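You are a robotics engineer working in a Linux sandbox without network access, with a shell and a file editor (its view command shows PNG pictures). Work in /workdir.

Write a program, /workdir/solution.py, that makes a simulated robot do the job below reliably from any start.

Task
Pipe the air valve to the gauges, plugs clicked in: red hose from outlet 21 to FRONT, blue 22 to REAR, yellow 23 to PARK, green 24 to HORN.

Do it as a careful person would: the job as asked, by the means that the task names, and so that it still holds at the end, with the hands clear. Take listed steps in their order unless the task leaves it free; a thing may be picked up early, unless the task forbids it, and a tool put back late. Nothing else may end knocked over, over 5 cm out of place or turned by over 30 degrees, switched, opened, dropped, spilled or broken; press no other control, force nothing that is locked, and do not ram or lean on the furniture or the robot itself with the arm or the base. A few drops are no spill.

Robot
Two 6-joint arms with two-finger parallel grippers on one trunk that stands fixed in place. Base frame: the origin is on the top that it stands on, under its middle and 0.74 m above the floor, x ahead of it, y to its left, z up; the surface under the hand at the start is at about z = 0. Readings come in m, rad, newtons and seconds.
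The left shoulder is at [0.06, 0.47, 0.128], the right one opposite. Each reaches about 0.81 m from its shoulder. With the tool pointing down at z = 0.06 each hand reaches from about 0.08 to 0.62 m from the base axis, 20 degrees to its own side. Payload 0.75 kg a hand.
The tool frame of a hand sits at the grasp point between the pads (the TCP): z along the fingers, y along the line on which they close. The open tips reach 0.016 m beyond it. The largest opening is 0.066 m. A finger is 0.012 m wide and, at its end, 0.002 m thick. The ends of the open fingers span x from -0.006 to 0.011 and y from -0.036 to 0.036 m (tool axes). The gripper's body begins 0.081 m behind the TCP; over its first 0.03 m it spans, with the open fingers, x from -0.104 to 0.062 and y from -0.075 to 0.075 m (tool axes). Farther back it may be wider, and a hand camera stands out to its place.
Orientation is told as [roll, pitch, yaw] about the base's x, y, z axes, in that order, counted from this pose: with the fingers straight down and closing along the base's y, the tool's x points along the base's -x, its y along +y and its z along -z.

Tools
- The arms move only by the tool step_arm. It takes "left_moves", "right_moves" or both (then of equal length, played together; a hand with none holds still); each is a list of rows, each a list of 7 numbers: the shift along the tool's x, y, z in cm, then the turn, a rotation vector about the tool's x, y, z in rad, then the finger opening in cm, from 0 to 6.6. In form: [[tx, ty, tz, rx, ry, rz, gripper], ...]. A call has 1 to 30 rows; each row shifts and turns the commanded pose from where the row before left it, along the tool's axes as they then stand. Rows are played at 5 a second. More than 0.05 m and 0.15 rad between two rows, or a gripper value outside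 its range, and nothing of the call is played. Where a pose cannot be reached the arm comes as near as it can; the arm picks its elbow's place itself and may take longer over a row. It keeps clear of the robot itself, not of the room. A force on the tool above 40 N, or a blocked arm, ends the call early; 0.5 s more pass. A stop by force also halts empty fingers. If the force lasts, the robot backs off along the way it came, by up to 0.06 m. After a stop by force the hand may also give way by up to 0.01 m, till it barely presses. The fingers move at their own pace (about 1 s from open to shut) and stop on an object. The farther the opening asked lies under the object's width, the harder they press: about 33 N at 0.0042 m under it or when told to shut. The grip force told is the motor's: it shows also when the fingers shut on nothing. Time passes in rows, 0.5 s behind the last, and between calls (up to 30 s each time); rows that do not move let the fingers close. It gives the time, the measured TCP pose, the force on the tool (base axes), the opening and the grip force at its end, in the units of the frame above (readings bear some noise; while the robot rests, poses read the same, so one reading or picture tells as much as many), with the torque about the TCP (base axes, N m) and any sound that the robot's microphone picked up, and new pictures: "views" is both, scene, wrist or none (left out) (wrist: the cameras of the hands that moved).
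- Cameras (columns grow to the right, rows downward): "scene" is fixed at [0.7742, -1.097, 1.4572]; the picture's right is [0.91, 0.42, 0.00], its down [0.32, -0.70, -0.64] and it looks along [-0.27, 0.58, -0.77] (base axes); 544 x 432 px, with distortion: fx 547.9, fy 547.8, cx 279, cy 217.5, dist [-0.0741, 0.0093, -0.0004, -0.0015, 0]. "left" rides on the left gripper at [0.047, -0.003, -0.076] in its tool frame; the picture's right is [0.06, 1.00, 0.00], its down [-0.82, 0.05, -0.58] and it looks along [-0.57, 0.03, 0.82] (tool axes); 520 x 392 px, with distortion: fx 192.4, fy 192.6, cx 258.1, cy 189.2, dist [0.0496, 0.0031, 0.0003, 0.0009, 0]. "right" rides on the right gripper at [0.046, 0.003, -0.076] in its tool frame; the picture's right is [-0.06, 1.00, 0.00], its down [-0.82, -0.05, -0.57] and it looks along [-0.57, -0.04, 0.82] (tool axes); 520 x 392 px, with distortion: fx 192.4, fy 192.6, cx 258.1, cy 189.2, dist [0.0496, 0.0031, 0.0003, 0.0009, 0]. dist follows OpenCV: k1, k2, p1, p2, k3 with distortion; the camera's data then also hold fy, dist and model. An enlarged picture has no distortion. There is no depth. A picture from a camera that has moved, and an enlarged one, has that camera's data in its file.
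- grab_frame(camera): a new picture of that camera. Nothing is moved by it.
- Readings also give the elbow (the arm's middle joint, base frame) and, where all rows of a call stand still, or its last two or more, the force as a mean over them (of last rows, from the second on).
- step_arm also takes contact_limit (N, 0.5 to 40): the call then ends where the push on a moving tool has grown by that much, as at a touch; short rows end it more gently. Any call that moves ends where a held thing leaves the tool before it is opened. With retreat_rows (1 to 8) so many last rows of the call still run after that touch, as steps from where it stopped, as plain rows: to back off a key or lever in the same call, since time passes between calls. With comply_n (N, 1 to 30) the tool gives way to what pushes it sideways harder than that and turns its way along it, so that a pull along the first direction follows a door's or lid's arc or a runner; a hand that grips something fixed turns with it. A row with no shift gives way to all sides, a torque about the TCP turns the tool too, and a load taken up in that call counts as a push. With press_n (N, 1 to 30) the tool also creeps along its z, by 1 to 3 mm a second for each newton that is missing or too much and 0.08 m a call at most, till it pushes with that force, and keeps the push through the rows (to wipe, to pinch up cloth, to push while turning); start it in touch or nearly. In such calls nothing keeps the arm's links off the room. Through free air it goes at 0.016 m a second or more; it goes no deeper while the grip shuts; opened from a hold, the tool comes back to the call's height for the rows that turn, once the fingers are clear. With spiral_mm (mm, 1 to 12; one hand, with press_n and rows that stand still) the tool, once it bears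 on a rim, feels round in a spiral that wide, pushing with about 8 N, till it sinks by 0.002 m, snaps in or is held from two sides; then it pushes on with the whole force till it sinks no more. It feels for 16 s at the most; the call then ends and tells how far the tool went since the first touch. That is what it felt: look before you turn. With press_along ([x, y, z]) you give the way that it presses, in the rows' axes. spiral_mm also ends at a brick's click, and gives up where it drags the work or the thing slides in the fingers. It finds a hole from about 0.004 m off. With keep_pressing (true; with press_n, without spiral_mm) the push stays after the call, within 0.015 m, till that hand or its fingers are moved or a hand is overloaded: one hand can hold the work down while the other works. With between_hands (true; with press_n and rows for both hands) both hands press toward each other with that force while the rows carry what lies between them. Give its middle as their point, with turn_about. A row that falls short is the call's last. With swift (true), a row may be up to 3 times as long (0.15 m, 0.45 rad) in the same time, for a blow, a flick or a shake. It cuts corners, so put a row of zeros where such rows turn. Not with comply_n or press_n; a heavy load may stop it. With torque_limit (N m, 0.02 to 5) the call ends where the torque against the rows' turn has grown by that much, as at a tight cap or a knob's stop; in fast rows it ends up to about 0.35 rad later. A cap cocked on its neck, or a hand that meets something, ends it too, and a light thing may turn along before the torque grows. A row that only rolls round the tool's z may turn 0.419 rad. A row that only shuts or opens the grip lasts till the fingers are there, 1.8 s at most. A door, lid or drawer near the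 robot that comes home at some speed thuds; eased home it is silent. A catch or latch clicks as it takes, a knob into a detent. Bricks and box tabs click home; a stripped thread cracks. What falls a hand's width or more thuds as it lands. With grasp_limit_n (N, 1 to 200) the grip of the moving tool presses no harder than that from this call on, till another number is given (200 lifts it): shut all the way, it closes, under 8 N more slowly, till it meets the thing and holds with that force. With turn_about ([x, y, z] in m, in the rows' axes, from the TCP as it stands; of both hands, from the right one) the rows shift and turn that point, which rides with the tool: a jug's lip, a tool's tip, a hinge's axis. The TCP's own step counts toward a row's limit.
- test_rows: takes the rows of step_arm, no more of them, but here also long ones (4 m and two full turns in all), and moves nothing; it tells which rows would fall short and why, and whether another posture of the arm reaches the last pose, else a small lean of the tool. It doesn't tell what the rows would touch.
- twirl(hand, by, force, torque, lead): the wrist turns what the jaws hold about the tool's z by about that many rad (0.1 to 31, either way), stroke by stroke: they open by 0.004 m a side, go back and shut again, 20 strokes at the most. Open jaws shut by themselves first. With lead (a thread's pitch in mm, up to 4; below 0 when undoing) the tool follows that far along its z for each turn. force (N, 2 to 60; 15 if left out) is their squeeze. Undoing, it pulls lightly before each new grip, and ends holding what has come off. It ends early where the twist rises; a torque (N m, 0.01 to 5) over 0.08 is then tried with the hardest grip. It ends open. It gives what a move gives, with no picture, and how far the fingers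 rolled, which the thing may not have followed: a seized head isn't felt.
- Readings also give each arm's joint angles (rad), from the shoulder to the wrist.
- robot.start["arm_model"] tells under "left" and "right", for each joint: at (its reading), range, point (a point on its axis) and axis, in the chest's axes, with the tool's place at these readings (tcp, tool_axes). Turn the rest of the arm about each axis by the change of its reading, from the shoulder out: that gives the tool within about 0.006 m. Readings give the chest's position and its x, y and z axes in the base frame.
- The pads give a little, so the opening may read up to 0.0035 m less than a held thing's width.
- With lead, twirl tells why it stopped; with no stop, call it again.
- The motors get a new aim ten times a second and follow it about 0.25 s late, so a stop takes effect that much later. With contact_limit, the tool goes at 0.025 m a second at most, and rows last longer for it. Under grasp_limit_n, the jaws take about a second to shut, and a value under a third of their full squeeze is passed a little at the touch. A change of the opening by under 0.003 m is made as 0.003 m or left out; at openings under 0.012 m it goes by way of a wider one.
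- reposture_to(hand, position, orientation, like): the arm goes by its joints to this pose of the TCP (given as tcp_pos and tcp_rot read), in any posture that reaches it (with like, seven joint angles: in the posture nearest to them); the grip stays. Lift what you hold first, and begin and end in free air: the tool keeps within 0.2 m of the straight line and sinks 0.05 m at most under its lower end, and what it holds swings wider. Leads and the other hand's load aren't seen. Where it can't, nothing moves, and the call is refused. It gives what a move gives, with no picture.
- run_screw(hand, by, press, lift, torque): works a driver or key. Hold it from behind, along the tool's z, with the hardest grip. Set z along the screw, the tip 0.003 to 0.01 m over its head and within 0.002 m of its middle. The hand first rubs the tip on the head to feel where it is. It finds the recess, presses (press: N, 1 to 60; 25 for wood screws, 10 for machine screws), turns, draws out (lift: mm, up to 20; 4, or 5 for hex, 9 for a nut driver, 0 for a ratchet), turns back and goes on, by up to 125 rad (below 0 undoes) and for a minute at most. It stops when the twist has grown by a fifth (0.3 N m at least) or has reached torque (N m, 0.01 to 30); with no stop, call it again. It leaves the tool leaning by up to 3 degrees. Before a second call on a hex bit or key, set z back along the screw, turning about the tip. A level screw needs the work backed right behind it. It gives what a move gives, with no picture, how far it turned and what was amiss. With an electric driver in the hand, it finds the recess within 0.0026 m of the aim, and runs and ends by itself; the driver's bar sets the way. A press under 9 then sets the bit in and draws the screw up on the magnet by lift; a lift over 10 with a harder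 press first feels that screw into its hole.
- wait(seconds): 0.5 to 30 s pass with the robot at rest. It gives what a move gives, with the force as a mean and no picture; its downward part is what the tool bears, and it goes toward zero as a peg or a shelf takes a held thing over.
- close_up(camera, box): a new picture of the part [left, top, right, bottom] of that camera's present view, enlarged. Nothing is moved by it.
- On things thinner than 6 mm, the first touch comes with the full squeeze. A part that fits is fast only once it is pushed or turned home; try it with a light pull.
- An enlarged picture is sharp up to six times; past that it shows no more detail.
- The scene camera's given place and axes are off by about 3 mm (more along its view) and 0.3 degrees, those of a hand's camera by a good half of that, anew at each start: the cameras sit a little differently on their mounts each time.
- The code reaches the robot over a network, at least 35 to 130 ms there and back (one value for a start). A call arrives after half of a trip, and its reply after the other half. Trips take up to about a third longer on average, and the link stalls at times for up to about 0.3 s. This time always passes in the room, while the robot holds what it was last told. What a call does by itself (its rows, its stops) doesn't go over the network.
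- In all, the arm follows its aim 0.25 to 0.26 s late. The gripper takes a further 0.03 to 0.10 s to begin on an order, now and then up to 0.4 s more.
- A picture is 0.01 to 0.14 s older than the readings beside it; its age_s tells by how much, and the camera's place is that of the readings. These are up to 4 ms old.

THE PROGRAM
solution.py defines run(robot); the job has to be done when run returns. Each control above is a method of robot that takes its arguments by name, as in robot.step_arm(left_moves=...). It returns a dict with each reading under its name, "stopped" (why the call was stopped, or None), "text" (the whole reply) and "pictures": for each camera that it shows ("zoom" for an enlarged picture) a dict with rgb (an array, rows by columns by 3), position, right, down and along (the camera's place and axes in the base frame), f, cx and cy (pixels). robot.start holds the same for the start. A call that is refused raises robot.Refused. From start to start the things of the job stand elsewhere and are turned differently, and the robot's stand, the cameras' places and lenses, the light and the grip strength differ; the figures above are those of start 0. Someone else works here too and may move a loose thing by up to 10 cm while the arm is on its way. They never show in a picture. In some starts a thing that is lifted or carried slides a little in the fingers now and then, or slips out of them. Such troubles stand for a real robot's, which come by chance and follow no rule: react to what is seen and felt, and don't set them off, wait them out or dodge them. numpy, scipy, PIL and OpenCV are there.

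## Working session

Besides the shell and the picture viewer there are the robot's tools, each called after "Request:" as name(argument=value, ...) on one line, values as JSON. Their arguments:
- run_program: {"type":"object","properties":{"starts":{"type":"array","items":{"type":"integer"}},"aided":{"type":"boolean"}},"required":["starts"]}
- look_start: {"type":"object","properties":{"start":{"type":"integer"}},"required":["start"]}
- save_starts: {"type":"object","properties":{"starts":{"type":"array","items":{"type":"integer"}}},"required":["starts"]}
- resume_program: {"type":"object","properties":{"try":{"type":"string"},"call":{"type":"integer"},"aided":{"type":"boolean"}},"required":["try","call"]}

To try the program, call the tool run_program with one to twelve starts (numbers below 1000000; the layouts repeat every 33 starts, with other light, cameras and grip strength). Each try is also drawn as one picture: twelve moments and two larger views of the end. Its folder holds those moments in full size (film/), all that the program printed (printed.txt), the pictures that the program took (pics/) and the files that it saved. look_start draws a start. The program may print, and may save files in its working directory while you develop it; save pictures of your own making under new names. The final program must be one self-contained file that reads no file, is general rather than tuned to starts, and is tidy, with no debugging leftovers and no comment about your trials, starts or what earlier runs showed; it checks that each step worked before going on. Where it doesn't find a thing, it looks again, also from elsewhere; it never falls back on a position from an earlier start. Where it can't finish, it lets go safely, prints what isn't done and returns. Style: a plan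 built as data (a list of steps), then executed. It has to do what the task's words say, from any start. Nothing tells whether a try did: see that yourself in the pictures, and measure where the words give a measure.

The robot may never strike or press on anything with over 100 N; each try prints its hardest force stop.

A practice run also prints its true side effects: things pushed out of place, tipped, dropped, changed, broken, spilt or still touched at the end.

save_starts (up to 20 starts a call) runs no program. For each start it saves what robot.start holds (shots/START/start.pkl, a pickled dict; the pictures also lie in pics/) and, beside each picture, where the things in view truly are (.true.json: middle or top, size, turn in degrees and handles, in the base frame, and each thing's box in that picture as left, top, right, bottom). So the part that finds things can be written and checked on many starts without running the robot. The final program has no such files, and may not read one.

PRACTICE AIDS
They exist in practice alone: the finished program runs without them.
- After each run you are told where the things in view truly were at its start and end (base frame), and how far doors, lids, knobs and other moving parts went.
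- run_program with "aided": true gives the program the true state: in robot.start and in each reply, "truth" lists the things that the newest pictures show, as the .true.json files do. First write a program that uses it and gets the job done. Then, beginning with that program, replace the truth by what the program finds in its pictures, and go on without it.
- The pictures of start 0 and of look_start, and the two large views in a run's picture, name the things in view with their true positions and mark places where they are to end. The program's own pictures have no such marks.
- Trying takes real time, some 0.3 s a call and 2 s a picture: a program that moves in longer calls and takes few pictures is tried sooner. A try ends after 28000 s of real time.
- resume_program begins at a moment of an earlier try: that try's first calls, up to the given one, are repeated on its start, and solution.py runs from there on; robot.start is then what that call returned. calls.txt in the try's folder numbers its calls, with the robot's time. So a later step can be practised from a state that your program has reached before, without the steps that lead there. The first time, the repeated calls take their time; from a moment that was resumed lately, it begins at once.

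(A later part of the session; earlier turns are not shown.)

```bash
cd /workdir && wc -l src/*.py && cat src/1_head.py src/2_vision.py
```

```text
  107 src/1_head.py
  270 src/2_vision.py
  132 src/3_arms.py
  608 src/4_job.py
 1117 total
"""Pipes the air valve to the gauges.

Each hose is taken by its two plugs, one in each hand, bent into an arch and clicked in, the valve end first.
The hand cameras find plugs and ports by fitting their edges; the plan is a list of steps, rebuilt after any mishap.
"""
from collections import Counter, namedtuple
from itertools import cycle, product

import cv2
import numpy as np
from scipy.spatial.transform import Rotation

MM, DEG = 0.001, np.pi / 180
UP = np.array([0.0, 0.0, 1.0])

HOSES = {"red": ("21", "FRONT"), "blue": ("22", "REAR"), "yellow": ("23", "PARK"), "green": ("24", "HORN")}

# The rig's frame lies level with the ports' mouths: x toward the hoses, y from the valve to the gauges.
# Each port has the hand that serves it and the side it comes from, clear of the plugs seated before.
Port = namedtuple("Port", "x y side heading")
PORTS = {
    "21": Port(0.034, -0.152, "right", -85 * DEG), "FRONT": Port(0.024, 0.073, "left", 70 * DEG),
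    "22": Port(0.034, -0.092, "right", -155 * DEG), "REAR": Port(0.024, 0.183, "left", 80 * DEG),
    "23": Port(-0.026, -0.152, "right", -75 * DEG), "PARK": Port(0.024, 0.018, "left", 24 * DEG),
    "24": Port(-0.026, -0.092, "right", -155 * DEG), "HORN": Port(0.024, 0.128, "left", 24 * DEG),
}
RIG_HEIGHT, LYING_HEIGHT = 0.059, 0.0195  # of the ports' mouths, and of a plug's axis on the board
MANIFOLD = np.array([[0.0075, -0.0095], [0.0573, -0.0095], [0.0573, 0.210], [0.0075, 0.210]])
BLOCKS = [  # x from, x to, y from, y to, top: the plate, the valve, the manifold and the gauges
    (-0.070, 0.070, -0.225, 0.225, -0.041), (-0.046, 0.061, -0.200, -0.040, 0.0),
    (0.007, 0.058, -0.010, 0.210, 0.0), (-0.070, -0.012, -0.010, 0.210, 0.045)]

# The plug's frame: z along the nose, from the front of the collar; x through two corners of the hexagon.
PLUG_TIP, PLUG_MIDDLE, PLUG_TAIL = (np.array([0.0, 0.0, z * MM]) for z in (13.3, -17.0, -35.0))
PLUG_RADIUS, HOSE_SPAN = 8.4 * MM, 0.475  # the span lies between the plugs' middles, with a little slack
GRIP_LEAN = 38 * DEG


class Trouble(Exception):
    """A step did not work."""


# ---------------------------------------------------------------- geometry

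inv = np.linalg.inv


def unit(v):
    return v / np.linalg.norm(v, axis=-1, keepdims=True)


def turn(vector):
    return Rotation.from_rotvec(vector).as_matrix()


def turn_of(axes):
    return Rotation.from_matrix(axes).as_rotvec()


def about_y(angle):
    return turn([0, angle, 0])


def about_z(angle):
    return turn([0, 0, angle])


def spins(x=(0,), y=(0,), z=(0,)):
    """All rotation vectors made of these angles, given in degrees."""
    return np.array(list(product(x, y, z))) * DEG


def pose(position=(0, 0, 0), axes=np.eye(3)):
    T = np.eye(4)
    T[:3, :3], T[:3, 3] = axes, position
    return T


def carry(T, points):
    return np.asarray(points, float) @ T[:3, :3].T + T[:3, 3]


def placed(axes, point, at):
    """The pose with these axes whose `point` lies `at` the given place."""
    return pose(at - axes @ point, axes)


def apart(A, B):
    return np.linalg.norm(A[:3, 3] - B[:3, 3]), np.linalg.norm(turn_of(A[:3, :3].T @ B[:3, :3]))


def axes_along(axis, up=UP):
    """Axes with z along `axis` and y toward `up`."""
    x = unit(np.cross(up, axis) + 1e-9)
    return np.column_stack([x, np.cross(axis, x), axis])


def bearing(vector):
    return np.arctan2(vector[1], vector[0])


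def mouth(name):
    return np.array([PORTS[name].x, PORTS[name].y, 0.0])


def middle_of(side):
    return np.mean([mouth(name) for name, port in PORTS.items() if port.side == side], axis=0)


# ---------------------------------------------------------------- edge models: rows of a point and its direction

def line(a, b, step=1.0 * MM, trim=0.6 * MM):
    length = np.linalg.norm(b - a)
    along = np.linspace(trim, length - trim, max(2, int(length / step)))[:, None]
    return np.hstack([a + along * (b - a) / length, np.tile((b - a) / length, (len(along), 1))])


def circle(radius, z, angles):
    c, s, o = np.cos(angles), np.sin(angles), np.zeros(len(angles))
    return np.column_stack([radius * c, radius * s, o + z, -s, c, o])


def hexagon(radius, z, phase=0.0):
    return circle(radius, z, phase + np.arange(6) * np.pi / 3)[:, :3]


def facing(corners, eye):
    middle = (corners + np.roll(corners, -1, 0)) / 2
    return np.sum(unit(middle * [1, 1, 0]) * unit(eye - middle), axis=1)


def flanks(radius, z0, z1, eye):
    view, half = bearing(eye), np.arccos(min(1.0, radius / np.hypot(*eye[:2])))
    sides = circle(radius, 0, np.array([view - half, view + half]))[:, :3]
    return [line(side + z0 * UP, side + z1 * UP, trim=0.3 * MM) for side in sides]


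def plug_edges(eye):
    rims = [hexagon(r * MM, z * MM) for r, z in ((8.66, 0), (8.66, -6.3), (8.3, -7.1), (8.3, -26.3), (7.5, -27))]
    seen = facing(rims[0], eye) > 0.12
    edges = [circle(2.9 * MM, PLUG_TIP[2], bearing(eye) + np.linspace(-0.9, 0.9, 8))]
    for i in range(6):
        if seen[i] or seen[i - 1]:
            edges += [line(rims[k][i], rims[k + 1][i], 1.5 * MM) for k in (0, 2)]
        if seen[i]:
            edges += [line(rim[i], rim[(i + 1) % 6], 1.3 * MM) for rim in rims]
    for radius, z0, z1 in ((3.82, 2.5, 5.5), (3.82, 8.2, 11.5), (4.8, -34.0, -29.0)):
        edges += flanks(radius * MM, z0 * MM, z1 * MM, eye)
    return np.vstack(edges)


def port_edges(eye, empty=True):
    top, rim, foot = (hexagon(r * MM, z * MM, np.pi / 6) for r, z in ((10.65, 0), (11.45, -0.8), (11.45, -6)))
    side, rise = facing(rim, eye), unit(eye)[2]
    around = np.linspace(0, 2 * np.pi, 24, endpoint=False)
    edges = [circle(radius * MM, 0, around) for radius in (5.1, 4.2) if empty]
    for i in range(6):
        outline = foot if side[i] > 0 else rim if side[i] + 0.87 * rise > 0 else top
        if empty or side[i] > 0:
            edges.append(line(outline[i], outline[(i + 1) % 6], 1.5 * MM, 1.0 * MM))
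        if (side[i] > 0) != (side[i - 1] > 0) and rise < 0.8:
            edges.append(line(rim[i], foot[i]))
    return np.vstack(edges + [np.zeros((0, 6))])


def rig_edges(seated):
    top = np.c_[MANIFOLD, np.full(4, -6 * MM)]
    outline = [line(top[i - 1], top[i], 4 * MM, 3 * MM) for i in range(4)]
    return lambda eye: np.vstack(
        outline + [port_edges(eye - mouth(name), name not in seated) + [*mouth(name), 0, 0, 0] for name in PORTS])


# ---------------------------------------------------------------- pictures

ROLLS = (0, -15, 15, 30)


class View:
    """An enlarged, undistorted picture. Poses that go in and come out are in the base frame."""

    def __init__(self, picture, camera):
        self.rgb = cv2.GaussianBlur(picture["rgb"].astype(np.float32), (0, 0), 0.8)
        self.f, self.centre = picture["f"], np.array([picture["cx"], picture["cy"]])
        self.size = np.array(self.rgb.shape[1::-1])
        self.camera = camera
        r, g, b = cv2.split(self.rgb)
        grey = (r + g + b) / 3
        self.gain = 1 / (cv2.GaussianBlur(grey, (0, 0), 12) + 25)
        self.layers = cv2.merge([grey, r - g, (r + g) / 2 - b])

    def project(self, points):
        return points[..., :2] / np.maximum(points[..., 2:], 1e-3) * self.f + self.centre

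    def pixels(self, points):
        return self.project(carry(inv(self.camera), points))

    def inside(self, uv):
        return np.all((uv >= 2) & (uv < self.size - 3), axis=-1)

    @staticmethod
    def sample(image, uv):
        return cv2.remap(image, np.clip(uv, -9, 9999).astype(np.float32), None, cv2.INTER_LINEAR,
                         borderMode=cv2.BORDER_REPLICATE)

    def mask(self, colour):
        r, g, b = cv2.split(np.log(self.rgb + 12))
        red, blue = r - g, b - g
        masks = {"red": (red > 0.33) & (red + blue > 0.22), "green": (red < -0.25) & (blue < -0.05),
                 "blue": (blue > 0.1) & (blue - red > 0.36), "yellow": (blue + 1.5 * red < -0.4) & (red > -0.2)}
        return (masks[colour] & (self.rgb.max(2) > 30)).astype(np.uint8)

    def outline(self, model, T):
        """The model's edge points in view (camera frame), their pixels and the edges' normals in the picture."""
        T = inv(self.camera) @ T
        edges = model(inv(T)[:3, 3])
        points = carry(T, edges[:, :3])
        uv = self.project(points)
        along = self.project(points + 1e-4 * edges[:, 3:] @ T[:3, :3].T) - uv
        keep = self.inside(uv) & (points[:, 2] > 0.02)
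        return points[keep], uv[keep], unit(along[keep] + 1e-9) @ [[0, 1], [-1, 0]], len(edges)

    def edge_offsets(self, uv, normal, reach):
        """How far along each normal the nearest clear edge lies, and how clear it is."""
        steps = np.arange(-reach - 1.5, reach + 1.6, 0.5)
        across = uv[:, None] + steps[:, None] * normal[:, None]
        along = (normal @ [[0, 1], [-1, 0]])[:, None]
        profile = sum(self.sample(self.layers, across + k * along) for k in (-1.5, 0, 1.5)) / 3
        slope = np.linalg.norm(profile[:, 2:] - profile[:, :-2], axis=2) * self.sample(self.gain, uv[:, None])
        left, mid, right, steps = slope[:, :-2], slope[:, 1:-1], slope[:, 2:], steps[2:-2]
        merit = np.where((mid >= left) & (mid > right), np.sqrt(mid) * np.exp(-(steps / (reach + 1)) ** 2), 0)
        at = np.arange(len(uv)), merit.argmax(1)
        bend = np.maximum(2 * mid[at] - left[at] - right[at], 1e-6)
        offset = steps[at[1]] + 0.25 * np.clip((right[at] - left[at]) / bend, -1, 1)
        return offset, np.where(merit[at] > 0, np.clip(mid[at] / 0.04 - 0.25, 0, 1), 0)

    def refine(self, model, T, pivot, axes, slack):
        """Pulls the model onto the picture's edges, within about `slack` of these axes. Gives pose and match."""
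        to_camera = inv(self.camera)
        prior = np.r_[np.full(3, 1 / 0.02), np.full(3, 1 / slack)] ** 2
        for reach in (6, 5, 4, 3, 2, 2, 1.5, 1.5):
            points, uv, normal, _ = self.outline(model, T)
            if len(uv) < 20:
                return T, 0.0
            offset, strength = self.edge_offsets(uv, normal, reach)
            push = np.c_[normal, -np.sum(normal * points[:, :2], 1) / points[:, 2]] * self.f / points[:, 2:]
            lever = points - carry(to_camera @ T, pivot)
            J = np.hstack([push @ to_camera[:3, :3], np.cross(lever, push) @ to_camera[:3, :3]])
            drift, step = np.r_[0, 0, 0, turn_of(T[:3, :3] @ axes.T)], np.zeros(6)
            for scale in (reach, reach / 2, reach / 3):
                weight = strength / (1 + ((offset - J @ step) / scale) ** 2) ** 2 / 4
                step = np.linalg.solve(J.T @ (J * weight[:, None]) + np.diag(prior),
                                       J.T @ (weight * offset) - prior * drift)
            T = placed(turn(step[3:]) @ T[:3, :3], pivot, carry(T, pivot) + step[:3])
        return T, self.match(model, T)

    def match(self, model, T, in_view=False):
        """The share of the model's edges that the picture shows: of all, or of those in view."""
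        _, uv, normal, total = self.outline(model, T)
        if len(uv) < 20:
            return 0.0
        offset, strength = self.edge_offsets(uv, normal, 2)
        return float(np.sum(strength * np.exp(-(offset / 1.2) ** 2)) / (len(uv) if in_view else total))

    def edge_directions(self):
        gx, gy = (cv2.Sobel(self.layers, cv2.CV_32F, *d, scale=1 / 8) * self.gain[..., None] for d in ((1, 0), (0, 1)))
        xx, yy, xy = (gx * gx).sum(2), (gy * gy).sum(2), (gx * gy).sum(2)
        return cv2.GaussianBlur(cv2.merge([xx - yy, 2 * xy]) / (xx + yy + 0.03 ** 2)[..., None], (0, 0), 1.5)

    def locate(self, model, guess, pivot, reach, turns, depths, slack, colour=None):
        """The best fit within `reach` (m, across the view) of the guess, tried at several turns and distances.

        With a colour, the pivot has to lie on it.
        """
        eye, centre = self.camera[:3, 3], carry(guess, pivot)
        ray = carry(inv(self.camera), centre)
        span = int(np.clip(reach * self.f / max(ray[2], 0.02), 2, 200))
        field = cv2.copyMakeBorder(self.edge_directions(), *[span] * 4, cv2.BORDER_CONSTANT, value=0)
        allowed = 1 if colour is None else cv2.getRectSubPix(self.mask(colour), [2 * span + 1] * 2, self.project(ray))
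        starts = []
        for T in (placed(guess[:3, :3] @ turn(t), pivot, eye + d * (centre - eye)) for t in turns for d in depths):
            _, uv, normal, total = self.outline(model, T)
            if len(uv) < 20:
                continue
            xy = np.rint(uv).astype(int)
            low, high = xy.min(0), xy.max(0) + 1
            template = np.zeros((*(high - low)[::-1], 2), np.float32)
            np.add.at(template, tuple((xy - low).T[::-1]), np.c_[normal ** 2 @ [1, -1], 2 * normal.prod(1)])
            window = field[low[1]:high[1] + 2 * span, low[0]:high[0] + 2 * span]
            _, score, _, at = cv2.minMaxLoc(allowed * cv2.matchTemplate(window, template, cv2.TM_CCORR))
            shift = np.array([at[0] - span, at[1] - span, 0]) * ray[2] / self.f
            swing = turn(self.camera[:3, :3] @ np.cross(unit(ray), unit(ray + shift)))
            starts.append((score / total, placed(swing, eye, eye) @ T, T[:3, :3]))
        starts.sort(key=lambda start: -start[0])
        fits = [self.refine(model, T, pivot, axes, slack) for _, T, axes in starts[:6]]
        return max(fits, key=lambda fit: fit[1], default=(guess, 0.0))

    def manifold(self):
        """How well the blue top of the manifold shows, and the rough pose of the rig that follows from it."""
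        step, low = 2 * MM, np.array([-0.05, -0.6])
        x, y = np.meshgrid(*(start + step * np.arange(n) for start, n in zip(low, (350, 600))), indexing="ij")
        uv = self.pixels(np.dstack([x, y, np.full_like(x, RIG_HEIGHT - 0.012)]))
        blue = (self.sample(self.mask("blue"), uv) * self.inside(uv)).astype(np.float32)
        middle, grid = MANIFOLD.mean(0), np.moveaxis(np.mgrid[-75:76, -75:76], 0, 2) * step
        best = (0.0, None)
        for yaw in np.arange(-45, 46, 2) * DEG:
            beyond = np.max(np.abs(grid @ about_z(yaw)[:2, :2]) - (MANIFOLD[2] - middle), axis=2)
            template = np.where(beyond < 0, 1.0, np.where(beyond < 0.015, -0.5, 0.0)) / np.sum(beyond < 0)
            _, score, _, at = cv2.minMaxLoc(cv2.filter2D(blue, -1, template, borderType=cv2.BORDER_CONSTANT))
            if score > best[0]:
                best = score, placed(about_z(yaw), np.r_[middle, 0], np.r_[low + step * np.array(at[::-1]), RIG_HEIGHT])
        return best

    def lumps(self, colour):
        """Places where that colour is as thick as a plug's body lying low over the table."""
        mask = cv2.morphologyEx(self.mask(colour), cv2.MORPH_CLOSE, np.ones((3, 3), np.uint8))
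        thickness = cv2.distanceTransform(mask, cv2.DIST_L2, cv2.DIST_MASK_PRECISE)
        places = []
        for _ in range(40):
            _, radius, _, at = cv2.minMaxLoc(thickness)
            if radius < 2.5:
                break
            cv2.circle(thickness, at, int(2.5 * radius), 0, -1)
            ray = np.r_[(np.array(at) - self.centre) / self.f, 1]
            place = carry(self.camera, ray * self.f * PLUG_RADIUS / radius)
            eye = self.camera[:3, 3]
            share = (LYING_HEIGHT - eye[2]) / (place[2] - eye[2])
            if 0.65 < share < 2.0:
                places.append(eye + (place - eye) * (share if share < 1.15 else 1))
        return places

    def is_plug(self, plug, match, colour):
        """Whether the fit is of a whole plug, seen from its side, with a body of that colour and a steel nose."""
        end_on = abs(unit(plug[:3, 3] - self.camera[:3, 3]) @ plug[:3, 2]) > 0.85
        return (match > 0.45 and not end_on and self.inside(self.pixels(carry(plug, [PLUG_TIP / 2, PLUG_TAIL]))).all()
                and self.shows(plug, colour, -23, -11) > 0.5 and self.shows(plug, colour, 3, 12) < 0.5)

    def plug_near(self, place, colour):
        """The plug of that colour at about this place, however it is turned; None if there is none."""
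        ray = unit(place - self.camera[:3, 3])
        seeds = [axes_along(ray) @ about_z(heading * DEG) @ about_y((90 + dip) * DEG) @ about_z((roll - 90) * DEG)
                 for heading, dip, roll in product(range(0, 360, 10), (0, -30, 30), (-20, 0, 20))]
        rough, _ = self.locate(plug_edges, pose(place - PLUG_MIDDLE), PLUG_MIDDLE, 0.010,
                               [turn_of(seed) for seed in seeds], (1,), 0.3, colour)
        fits = [self.locate(plug_edges, rough @ placed(about_y(flip), PLUG_MIDDLE, PLUG_MIDDLE), PLUG_MIDDLE, 0.008,
                            spins((0, -12, 12), z=ROLLS), (0.92, 1, 1.08), 0.2, colour) for flip in (0, np.pi)]
        # The hose leaves the plug at its tail, never at its nose.
        fits = [(plug, match) for plug, match in fits if self.is_plug(plug, match, colour)
                and np.linalg.norm(carry(plug, PLUG_MIDDLE) - place) < 0.07
                and self.shows(plug, colour, -44, -37) >= self.shows(plug, colour, 10, 17)]
        return max(fits, key=lambda fit: fit[1])[0] if fits else None

    def blank_out(self, plug):
        """Leaves the plug's own edges out of later fits."""
        for radius, ends in ((9.5 * MM, (0.5 * MM, -0.04)), (5 * MM, (0, PLUG_TIP[2]))):
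            corners = np.vstack([circle(radius, z, np.arange(12) * np.pi / 6)[:, :3] for z in ends])
            cv2.fillConvexPoly(self.gain, cv2.convexHull(np.int32(self.pixels(carry(plug, corners)))), 0)

    def rig(self, seated, guess, pivot, reach):
        """The rig's pose as this view shows it."""
        model, errors = rig_edges(seated), (0, -3, 3, -6, 6)
        guess, _ = self.locate(model, guess, pivot, reach, spins(z=errors), np.linspace(0.84, 1.16, 9), 0.1)
        guess, _ = self.locate(model, guess, pivot, 0.008, spins(errors, errors, errors[:3]), (1,), 0.1)
        return self.locate(model, guess, pivot, 0.012, spins(), np.linspace(0.94, 1.06, 7), 0.005)[0]

    def port(self, guess, reach):
        """The pose of one open port, turned as guessed, and its match."""
        return self.locate(port_edges, guess, np.zeros(3), reach, spins(), 1 + reach * np.linspace(-9, 9, 9), 0.005)

    def shows(self, plug, colour, start, end):
        """The share of a stretch of the plug's axis, given in mm, that has this colour."""
        stretch = np.outer(np.linspace(start, end, 9) * MM, UP)
        return self.sample(self.mask(colour), self.pixels(carry(plug, stretch))[None]).mean()


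def camera_pose(picture):
    axes = np.array([picture["right"], picture["down"], picture["along"]]).T
    return pose(picture["position"], Rotation.from_matrix(axes).as_matrix())
```

```bash
cd /workdir && cat src/3_arms.py
```

```text
# ---------------------------------------------------------------- arms

SIDES = {"right": -1, "left": 1}
OPEN, GRIP_OPENING = 6.6, 3.0
UPPER_ARM, FOREARM, HAND = np.array([0.0595, 0.0, 0.3]), 0.3, 0.1997
JOINT_RANGE = np.array([[-3.0, -1.77, 0.45, -3.0, 0.1, -3.0], [3.0, 1.18, 3.0, 3.0, 2.17, 3.0]])
JOINT_STIFFNESS = np.array([55.0, 230.0, 220.0, 50.0, 100.0, 20.0])


def tool_axes(heading, lean):
    """Fingers down with the camera toward `heading`, then swung toward the camera's side by `lean`."""
    return about_z(heading) @ np.diag([1.0, -1.0, -1.0]) @ about_y(lean)


def shoulder(side):
    return np.array([0.06, 0.47 * SIDES[side], 0.128])


def forward(side, q):
    upper = about_z(q[0]) @ about_y(q[1])
    fore = upper @ about_y(q[2])
    axes = fore @ about_z(q[3]) @ about_y(q[4]) @ about_z(q[5])
    return pose(shoulder(side) + upper @ UPPER_ARM + FOREARM * fore[:, 2] + HAND * axes[:, 2], axes)


def inverse(side, T):
    """Joint angles for a tool pose; one too far away gives a straight elbow, which is outside JOINT_RANGE."""
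    upper, skew = np.linalg.norm(UPPER_ARM), np.arctan2(UPPER_ARM[0], UPPER_ARM[2])
    wrist = carry(T, [0, 0, -HAND]) - shoulder(side)
    bend = np.arccos(np.clip((wrist @ wrist - upper ** 2 - FOREARM ** 2) / (2 * upper * FOREARM), -1, 1))
    swing = np.arctan2(wrist[1], wrist[0])
    lift = np.arctan2(np.hypot(*wrist[:2]), wrist[2]) - np.arctan2(FOREARM * np.sin(bend), upper + FOREARM * np.cos(bend))
    M = (about_z(swing) @ about_y(lift + bend)).T @ T[:3, :3]
    return np.array([swing, lift - skew, bend + skew, np.arctan2(M[1, 2], M[0, 2]),
                     np.arccos(np.clip(M[2, 2], -1, 1)), np.arctan2(M[2, 1], -M[2, 0])])


def reaches(side, *poses):
    joints = np.array([inverse(side, T) for T in poses])
    return bool(np.all((joints > JOINT_RANGE[0]) & (joints < JOINT_RANGE[1])))


def loaded(side, T, point, force):
    """The pose to command so that the soft joints leave the tool at T while its `point` pushes with `force`."""
    q = inverse(side, T)
    lever = np.array([carry(forward(side, q + d), point) - carry(T, point) for d in 1e-5 * np.eye(6)]) / 1e-5
    return forward(side, q + lever @ force / JOINT_STIFFNESS)


def leg(side, A, B, count):
    """Poses after A up to B: the fingertips go straight, the wrist turns as its joints would."""
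    a, b = inverse(side, A), inverse(side, B)
    return [pose(A[:3, 3] + share * (B[:3, 3] - A[:3, 3]), forward(side, a + share * (b - a))[:3, :3])
            for share in np.arange(1, count + 1) / count]


def rows_needed(side, A, B, step):
    poses = [A] + leg(side, A, B, 10)
    distance, angle = 10 * np.max([apart(*pair) for pair in zip(poses, poses[1:])], axis=0)
    joint = np.abs(inverse(side, A) - inverse(side, B)).max()
    return int(np.ceil(max(distance / step, angle / 0.12, joint / 0.16, 1)))


def swirl(T, radius):
    """A level spiral that closes in on T. It shakes the joints out of their friction."""
    count = 3 + round(radius / (0.55 * MM))
    return [pose(about_z(i * np.pi / 3.5) @ [radius * (1 - i / (count - 1)), 0, 0]) @ T for i in range(count)]


class Arm:
    """`at` is the measured tool pose and `aim` the commanded one; `skew` is how the hand is truly turned against `at`.

    `held` is the plug's pose in the tool's frame and `route` the waypoints from where that plug was taken.
    `target` names the port that it is for, `port` is that port's pose and `heading` the side that the hand comes from.
    """

    def __init__(self, robot, side):
        self.robot, self.side = robot, side
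        self.read(robot.start)
        self.aim, self.opening = self.at, OPEN
        self.lens = robot.start["pictures"][side]
        self.mount = inv(self.at) @ camera_pose(self.lens)
        self.target = self.heading = None
        self.forget_plug()

    def forget_plug(self):
        self.held, self.route, self.port, self.snapped, self.skew = None, [], None, False, np.eye(4)

    def read(self, reply):
        axes = Rotation.from_euler("xyz", reply[f"{self.side}_tcp_rot"]).as_matrix() @ np.diag([-1, 1, -1])
        self.at = pose(reply[f"{self.side}_tcp_pos"], axes)
        self.width, self.force = reply[f"{self.side}_width"], np.array(reply[f"{self.side}_wrist_force"])

    def rows(self, poses):
        steps = [inv(A) @ B for A, B in zip([self.aim] + poses, poses)]
        self.aim = poses[-1]
        return [[float(v) for v in (*100 * step[:3, 3], *turn_of(step[:3, :3]), self.opening)] for step in steps]

    def look(self, point=None, span=None):
        """A picture `span` metres wide around the point, or the whole view."""
        size = np.array(self.lens["rgb"].shape[1::-1])
        corner, zoom = np.zeros(2), 1.0
        if point is not None:
            ray = carry(inv(self.at @ self.skew @ self.mount), point)
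            ray[2] = max(ray[2], 0.02)
            zoom = np.clip(size[0] * ray[2] / (span * self.lens["f"]), 1, 5.5)
            centre = ray[:2] / ray[2] * self.lens["f"] + [self.lens["cx"], self.lens["cy"]]
            corner = np.clip(centre - size / zoom / 2, 0, size - size / zoom)
        box = [int(v) for v in (*corner, *(corner + size / zoom))]
        picture = self.robot.close_up(camera=self.side, box=box)["pictures"]["zoom"]
        self.at = camera_pose(picture) @ inv(self.mount)
        return View(picture, self.at @ self.skew @ self.mount)

    def true_up(self, axes):
        """Takes the port to have these axes; what the camera made of them is the hand's own error."""
        error = pose(axes=self.at[:3, :3].T @ axes @ self.port[:3, :3].T @ self.at[:3, :3])
        self.skew, self.held, self.port = error @ self.skew, error @ self.held, self.at @ error @ inv(self.at) @ self.port

    def tip(self):
        """Where the plug's tip is in the port's frame."""
        return carry(inv(self.port) @ self.at @ self.held, PLUG_TIP)

    def lifted(self, height):
        """The tool's pose raised by this much, or as far as the arm reaches."""
        poses = (pose(share * height * UP) @ self.at for share in np.linspace(1, 0, 7))
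        return next((T for T in poses if reaches(self.side, T)), self.at)

    def gazing(self, point, axes, distance):
        """The tool pose with these axes from which the camera sees the point just ahead of the fingers."""
        return placed(axes, carry(self.mount, distance * unit(np.array([0, -0.52, 1]))), point)
```

```bash
cd /workdir && sed -n 1,310p src/4_job.py
```

```text
# ---------------------------------------------------------------- grasps

HULL = np.array([(x, y, z) for z, half_x, half_y in ((0.014, 0.006, 0.018), (-0.010, 0.012, 0.028), (-0.040, 0.018, 0.040),
                                                    (-0.081, 0.034, 0.075), (-0.110, 0.030, 0.060))
                 for x in np.linspace(-half_x, half_x, 5) for y in np.linspace(-half_y, half_y, 7)]
                + [(x, y, -0.085) for x in (0.062, -0.070, -0.104) for y in (-0.022, 0.022)])


def grip_on_plug(lean):
    """The tool's pose in the frame of a plug whose y points to the side the hand comes from."""
    axes = np.array([[0, 1, 0], [0, 0, 1], [1, 0, 0]]) @ tool_axes(0, lean)
    return pose(PLUG_MIDDLE + [0, 0.008, -0.015 * np.sin(lean)], axes)


def raised(grasp, lean, height):
    return grasp @ pose(about_y(-lean) @ [0, 0, -height])


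def clear(tool, seated):
    """Whether the gripper, posed in the rig's frame, keeps off the table, the rig and the seated plugs."""
    x, y, z = carry(tool, HULL).T
    plugs = [(p.x - 0.009, p.x + 0.009, p.y - 0.009, p.y + 0.009, 0.036) for p in map(PORTS.get, seated)]
    margin = 0.005
    return z.min() > -RIG_HEIGHT - 0.004 and not any(
        np.any((x > x0 - margin) & (x < x1 + margin) & (y > y0 - margin) & (y < y1 + margin) & (z < top + 0.003))
        for x0, x1, y0, y1, top in BLOCKS + plugs)


def lying(x, y, nose):
    """In the rig's frame: a plug on the board with its middle at this place and its nose in this direction."""
    return placed(axes_along(unit(np.array([*nose[:2], 0.0]))), PLUG_MIDDLE, np.array([x, y, LYING_HEIGHT - RIG_HEIGHT]))


def lies_flat(plug):
    return abs(plug[2, 2]) < 0.33 and carry(plug, PLUG_MIDDLE)[2] < LYING_HEIGHT + 0.02


def find_grasp(arm, plug, lean, rig, seated, most):
    """The tool pose on the plug, rolled round it as little as arm and rig allow, by `most` degrees; else None."""
    upright = abs(plug[2, 2]) > 0.6
    plug = pose(plug[:3, 3], axes_along(plug[:3, 2], SIDES[arm.side] * rig[:3, 1] if upright else UP))
    local, most = inv(rig) @ plug, 180 if upright else most
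    if lies_flat(plug):  # its seeming slope and height are the hand's own error
        local = lying(*carry(local, PLUG_MIDDLE)[:2], local[:3, 2])
    for roll in sorted(np.arange(-most, most + 1, 10), key=abs):
        way = [raised(pose(axes=about_z(roll * DEG)) @ grip_on_plug(lean), lean, height) for height in (0, 0.03, 0.06)]
        if all(reaches(arm.side, plug @ T) and clear(local @ T, seated) for T in way):
            return plug @ way[0]
    return None


def nose_down(arm, rig, tip, heading):
    """The tool pose that holds its plug upright with the tip at this place of the rig's frame."""
    axes = tool_axes(heading, GRIP_LEAN - np.pi / 2) @ arm.skew[:3, :3].T
    swing = np.cross(axes @ arm.held[:3, 2], -UP)
    axes = turn(unit(swing + 1e-12) * np.arcsin(np.linalg.norm(swing))) @ axes
    return rig @ placed(axes, carry(arm.held, PLUG_TIP), np.asarray(tip, float))


def stand_off(name, heading, height=0.05, back=0.06):
    return mouth(name) + about_z(heading) @ [back, 0, height]


def heading_at(arm, rig, name):
    """The port's heading, turned toward the arm's own side as far as its reach demands."""
    for heading in PORTS[name].heading + SIDES[arm.side] * np.arange(0, 31, 3) * DEG:
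        if reaches(arm.side, *(nose_down(arm, rig, tip, heading) for tip in (mouth(name), stand_off(name, heading)))):
            return heading
    raise Trouble(f"port {name} is out of reach as the plug is held")


def bend(arm, rig, down):
    """Waypoints from the tool pose `down` on a lying plug to an upright plug in front of the rig."""
    outward = SIDES[arm.side]
    start = pose(0.03 * UP - 0.005 * outward * rig[:3, 1]) @ down
    upright = nose_down(arm, rig, (0.13, 0.13 * outward, 0.07), outward * np.pi / 2)
    tail = carry(arm.held, PLUG_TAIL)
    shift = carry(upright, tail) - carry(start, tail)
    return [down, start] + [placed(T[:3, :3], tail, carry(start, tail) + shift * [s ** 1.6, s ** 1.6, s])
                            for T, s in zip(leg(arm.side, start, upright, 9), np.arange(1, 10) / 9)]


def hoisted(arm, rig, x):
    """The innermost tool pose at this x of the rig's frame from which a hose hangs just clear of the board."""
    outward = SIDES[arm.side]
    poses = [rig @ pose((x, y * outward, 0.365), tool_axes(outward * np.pi / 2, -55 * DEG)) for y in np.arange(-0.1, 0.36, 0.01)]
    return next((T for T in poses if reaches(arm.side, T)), poses[-1])


# ---------------------------------------------------------------- the job

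BODY_PUSHES = ((14, 4), (17, 3), (20, 2.5), (23, 2), (26, 1.5))  # newtons, and degrees of rocking
SHOULDER_PUSHES = ((18, 3), (22, 3), (26, 3), (30, 3), (34, 3))
LOOKOUTS = [  # x and outward y in the rig's frame, and the camera's distance
    (0.167, 0.255, 0.30), (0.17, 0.37, 0.30), (0.17, 0.03, 0.30), (0.0, 0.32, 0.40), (0.0, 0.10, 0.44)]
HOISTS = (0.175, 0.19, 0.165)  # x in the rig's frame
HANG = 0.065  # how far inward of the hand the loose end of a hoisted hose hangs
SIDEWAYS = 0.46  # the hands look no farther out than this
IN_FRONT = 11  # the last waypoint of a route that is in front of the rig


class Job:
    """`plugs` holds the pose of each loose plug that was last found, under the name of its port."""

    def __init__(self, robot):
        self.robot = robot
        self.arms = {side: Arm(robot, side) for side in SIDES}
        self.rig, self.lane, self.surveyed = None, None, False
        self.plugs, self.fumbles, self.seated, self.clicked = {}, Counter(), set(), set()
        self.hoists = cycle(HOISTS)

    def arm_of(self, name):
        return self.arms[PORTS[name].side]

    def holding(self):
        return [arm for arm in self.arms.values() if arm.held is not None]

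    # ---- moving

    def play(self, paths):
        """Plays equally long lists of tool poses, one for each arm that moves."""
        for first in range(0, len(next(iter(paths.values()))), 30):
            reply = self.robot.step_arm(**{f"{arm.side}_moves": arm.rows(path[first:first + 30])
                                           for arm, path in paths.items()})
            for arm in self.arms.values():
                arm.read(reply)
                arm.snapped |= arm in paths and "snap" in reply["text"]
                if arm in paths and (reply["stopped"] or f"{arm.side} hand out of reach" in reply["text"]):
                    arm.aim = arm.at
            for arm in self.arms.values():
                if arm.held is not None and arm.width < 0.007:
                    arm.held = None
                    raise Trouble(f"the plug slipped out of the {arm.side} hand")
            if reply["stopped"]:
                raise Trouble(f"a move was stopped: {reply['stopped']}")

    def move(self, routes, step=0.03):
        """Takes each arm through its waypoints, in step with the other."""
        paths = {arm: [arm.aim] for arm in routes}
        for goals in zip(*routes.values()):
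            count = max(rows_needed(arm.side, paths[arm][-1], goal, step) for arm, goal in zip(routes, goals))
            for arm, goal in zip(routes, goals):
                paths[arm] += leg(arm.side, paths[arm][-1], goal, count)
        self.play({arm: path[1:] for arm, path in paths.items()})

    def settle(self, arm, goal, tolerance):
        """Brings the tool closer to the goal than the joints' friction lets a plain move."""
        for _ in range(4):
            self.play({arm: leg(arm.side, arm.aim, goal, rows_needed(arm.side, arm.aim, goal, 0.01)) + swirl(goal, 0.006)})
            arm.aim = arm.at
            distance, angle = apart(arm.at, goal)
            if distance < tolerance and angle < 1 * DEG:
                break

    def set_fingers(self, arm, opening):
        arm.opening = opening
        self.play({arm: [arm.aim] * 3})

    def lookout(self, arm, x, y, distance, slant=12):
        """A place on the board, and a tool pose that looks down on it; slantwise if it is far, but not over the rig."""
        place = carry(self.rig, [x, y * SIDES[arm.side], LYING_HEIGHT - RIG_HEIGHT])
        place[1] = np.clip(place[1], -SIDEWAYS, SIDEWAYS)
        poses = [arm.gazing(place, self.rig[:3, :3] @ tool_axes(SIDES[arm.side] * np.pi / 2, -lean * DEG), distance)
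                 for lean in range(slant, 53 if x > 0.1 else 21, 8)]
        return place, next((T for T in poses if reaches(arm.side, T)), poses[-1])

    def home(self, arm):
        return self.lookout(arm, *LOOKOUTS[0])[1]

    def go_home(self):
        self.move({arm: [self.home(arm)] for arm in self.arms.values()})

    # ---- looking

    def survey(self):
        """Finds the rig from high above; then each hand takes a closer look at its own ports."""
        for x, y, heading in ((0.27, 0.12, 180), (0.27, 0.22, 150), (0.35, 0.12, 180), (0.20, 0.18, 130)):
            self.move({arm: [pose((x, y * SIDES[arm.side], 0.33), tool_axes(heading * DEG * SIDES[arm.side], 5 * DEG))]
                       for arm in self.arms.values()})
            match, rough = max((arm.look().manifold() for arm in self.arms.values()), key=lambda found: found[0])
            if match > 0.3 and self.survey_closely(rough):
                return
        raise Trouble("the rig is not found")

    def overlook(self, rough):
        """Each hand looks down on its own ports, from above any hoses. Gives its view and the rig's pose in it."""
        heading, lean, distance = (120, -15, 0.39) if self.seated else (180, 5, 0.22)
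        self.move({arm: [arm.gazing(carry(rough, middle_of(side)), tool_axes(SIDES[side] * heading * DEG, lean * DEG), distance)]
                   for side, arm in self.arms.items()})
        views = {side: arm.look(carry(rough, middle_of(side)), 0.34) for side, arm in self.arms.items()}
        return {side: (view, view.rig(self.seated, rough, middle_of(side), 0.06)) for side, view in views.items()}

    def survey_closely(self, rough):
        seen = {}
        for side, (view, rig) in self.overlook(rough).items():
            matches = [view.match(port_edges, rig @ pose(mouth(name)))
                       for name, port in PORTS.items() if port.side == side and name not in self.seated]
            if matches and np.median(matches) < (0.4 if self.seated else 0.52):
                return False
            # The rig stands level: what tilt it seems to have is the hand's own.
            hand = self.arms[side].at[:3, 3]
            seen[side] = hand + turn(np.cross(rig[:3, 2], UP)) @ (carry(rig, middle_of(side)) - hand)
        axes = about_z(bearing(seen["left"] - seen["right"]) - bearing(middle_of("left") - middle_of("right")))
        rig = placed(axes, sum(map(middle_of, SIDES)) / 2, np.r_[sum(seen.values())[:2] / 2, RIG_HEIGHT])
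        self.surveyed = apart(rig, rough)[1] < 10 * DEG and np.hypot(*(carry(rig, middle_of("left")) - seen["left"])[:2]) < 0.018
        if self.surveyed:
            self.rig = rig
        return self.surveyed

    def inspect(self):
        """Looks over the finished work: a port that shows its open mouth has lost its plug."""
        looks = self.overlook(self.rig)
        self.go_home()
        for colour, names in HOSES.items():
            for name in names:
                view, rig = looks[PORTS[name].side]
                port = rig @ pose(mouth(name))
                if view.match(port_edges, port) > 0.6 and view.shows(port, colour, 5, 35) < 0.2:
                    self.seated.discard(name)
                    self.clicked.discard(name)
        if len(self.seated) < len(PORTS):
            raise Trouble("a plug has come out")

    def spot(self, arm, colour, lookout, known):
        """Looks from there for the nearest loose plug of that colour, apart from those known. None if there is none."""
        near, T = self.lookout(arm, *lookout)
        self.move({other: [T if other is arm else self.home(other)] for other in self.arms.values() if other.held is None})
        taken = [carry(self.rig, mouth(name)) for name in PORTS if colour == "yellow" or name in self.seated]
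        taken += [carry(plug, PLUG_MIDDLE) for plug in known]
        places = [place for place in arm.look(near, 0.42).lumps(colour)
                  if np.linalg.norm(place - near) < 0.3 and all(np.linalg.norm((place - other)[:2]) > 0.025 for other in taken)]
        places.sort(key=lambda place: np.linalg.norm(place - near))
        plugs = (arm.look(place, 0.11).plug_near(place, colour) for place in places[:5])
        return next((plug for plug in plugs if plug is not None and all(apart(plug, other)[0] > 0.06 for other in known)), None)

    def find(self, colour, names):
        """Finds a plug of the hose for each of these ports, or at least one: in front of the rig, then all around it."""
        found = []
        for lookout, arm in product(LOOKOUTS, self.arms.values()):
            plug = self.spot(arm, colour, lookout, found) if len(found) < len(names) else None
            found += [] if plug is None else [plug]
        self.go_home()
        if not found:
            raise Trouble(f"no {colour} plug is found")
        found.sort(key=lambda plug: plug[1, 3])
        self.plugs = dict(zip(names if found[0][1, 3] < 0 else names[-len(found):], found))
        if self.lane is None:  # the first hose leaves its place free for the others
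            self.lane = np.clip(np.mean([(inv(self.rig) @ plug)[0, 3] for plug in found]), 0.13, 0.17)

    def sight_held(self, arm):
        """Measures how the plug sits between the fingers."""
        plug = arm.at @ arm.held
        for span, reach, turns, depths in ((0.12, 0.015, spins((0, -10, 10, -20, 20), z=ROLLS), (1, 0.95, 1.05)),
                                           (0.075, 0.002, spins((0, -4, 4), z=(0, -5, 5)), (1, 0.98, 1.02))):
            view = arm.look(carry(plug, PLUG_MIDDLE + 0.005 * UP), span)
            plug, match = view.locate(plug_edges, plug, PLUG_MIDDLE, reach, turns, depths, 0.2)
        if match < 0.35:
            raise Trouble(f"the plug is not seen in the {arm.side} hand")
        arm.held = inv(arm.at) @ pose(plug[:3, 3], axes_along(plug[:3, 2], -arm.at[:3, 2]))

    def sight_rig(self, arm, name):
        """Picks out the port among the others. Tells whether the rig was seen."""
        view = arm.look(arm.port[:3, 3], 0.26)
        view.blank_out(arm.at @ arm.held)
        rig = view.rig(self.seated, arm.port @ pose(-mouth(name)), mouth(name), 0.035)
        port, match = view.port(rig @ pose(mouth(name)), 0.004)
        if max(match, view.match(rig_edges(self.seated), rig, in_view=True)) < 0.48:
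            return False
        arm.port = port if match > 0.6 else rig @ pose(mouth(name))
        arm.true_up(self.rig[:3, :3])
        return True

    def sight_port(self, arm, reach):
        """Measures the port from close by. Tells whether it was seen."""
        view = arm.look(arm.port[:3, 3], 0.11 + 3 * reach)
        view.blank_out(arm.at @ arm.held)
        port, match = view.port(arm.port, reach)
        if match > 0.45:
            arm.port = port
        return match > 0.45

    # ---- taking and bringing

    def grasp_on(self, arm, plug, lean):
        grasp = find_grasp(arm, plug, lean, self.rig, self.seated, 20 if lean == GRIP_LEAN else 40)
        if grasp is None:
            raise Trouble(f"the {arm.side} hand cannot grip the plug where it lies")
        return grasp

    def take(self, colour, name, lean=GRIP_LEAN):
        """Grips the plug with the fingertips down on the board, so that it sits deep between them."""
        arm, plug = self.arm_of(name), self.plugs[name]
        self.fumbles[name] += 1
        for height, reach in ((0.06, 0.035), (0.025, 0.015)):
            self.move({arm: [raised(self.grasp_on(arm, plug, lean), lean, height)]})
            arm.opening = GRIP_OPENING
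            view = arm.look(carry(plug, PLUG_MIDDLE), 0.10 + height)
            plug, match = view.locate(plug_edges, plug, PLUG_MIDDLE, reach, spins(y=(0, -6, 6), z=ROLLS),
                                      (1, 0.9, 1.1), 0.15, colour)
            if not view.is_plug(plug, match, colour):
                raise Trouble(f"the {colour} plug is no longer where it was")
        grasp = self.grasp_on(arm, plug, lean)
        self.settle(arm, raised(grasp, lean, 0.022), 0.002)
        self.move({arm: [raised(grasp, lean, -0.011 if lies_flat(plug) else -0.004)]}, step=0.003)
        self.set_fingers(arm, 0)
        if not 0.0115 < arm.width < 0.0185:
            raise Trouble(f"the {arm.side} hand missed the {colour} plug")
        arm.held, arm.route, arm.target = inv(grip_on_plug(lean)), [arm.at], name
```

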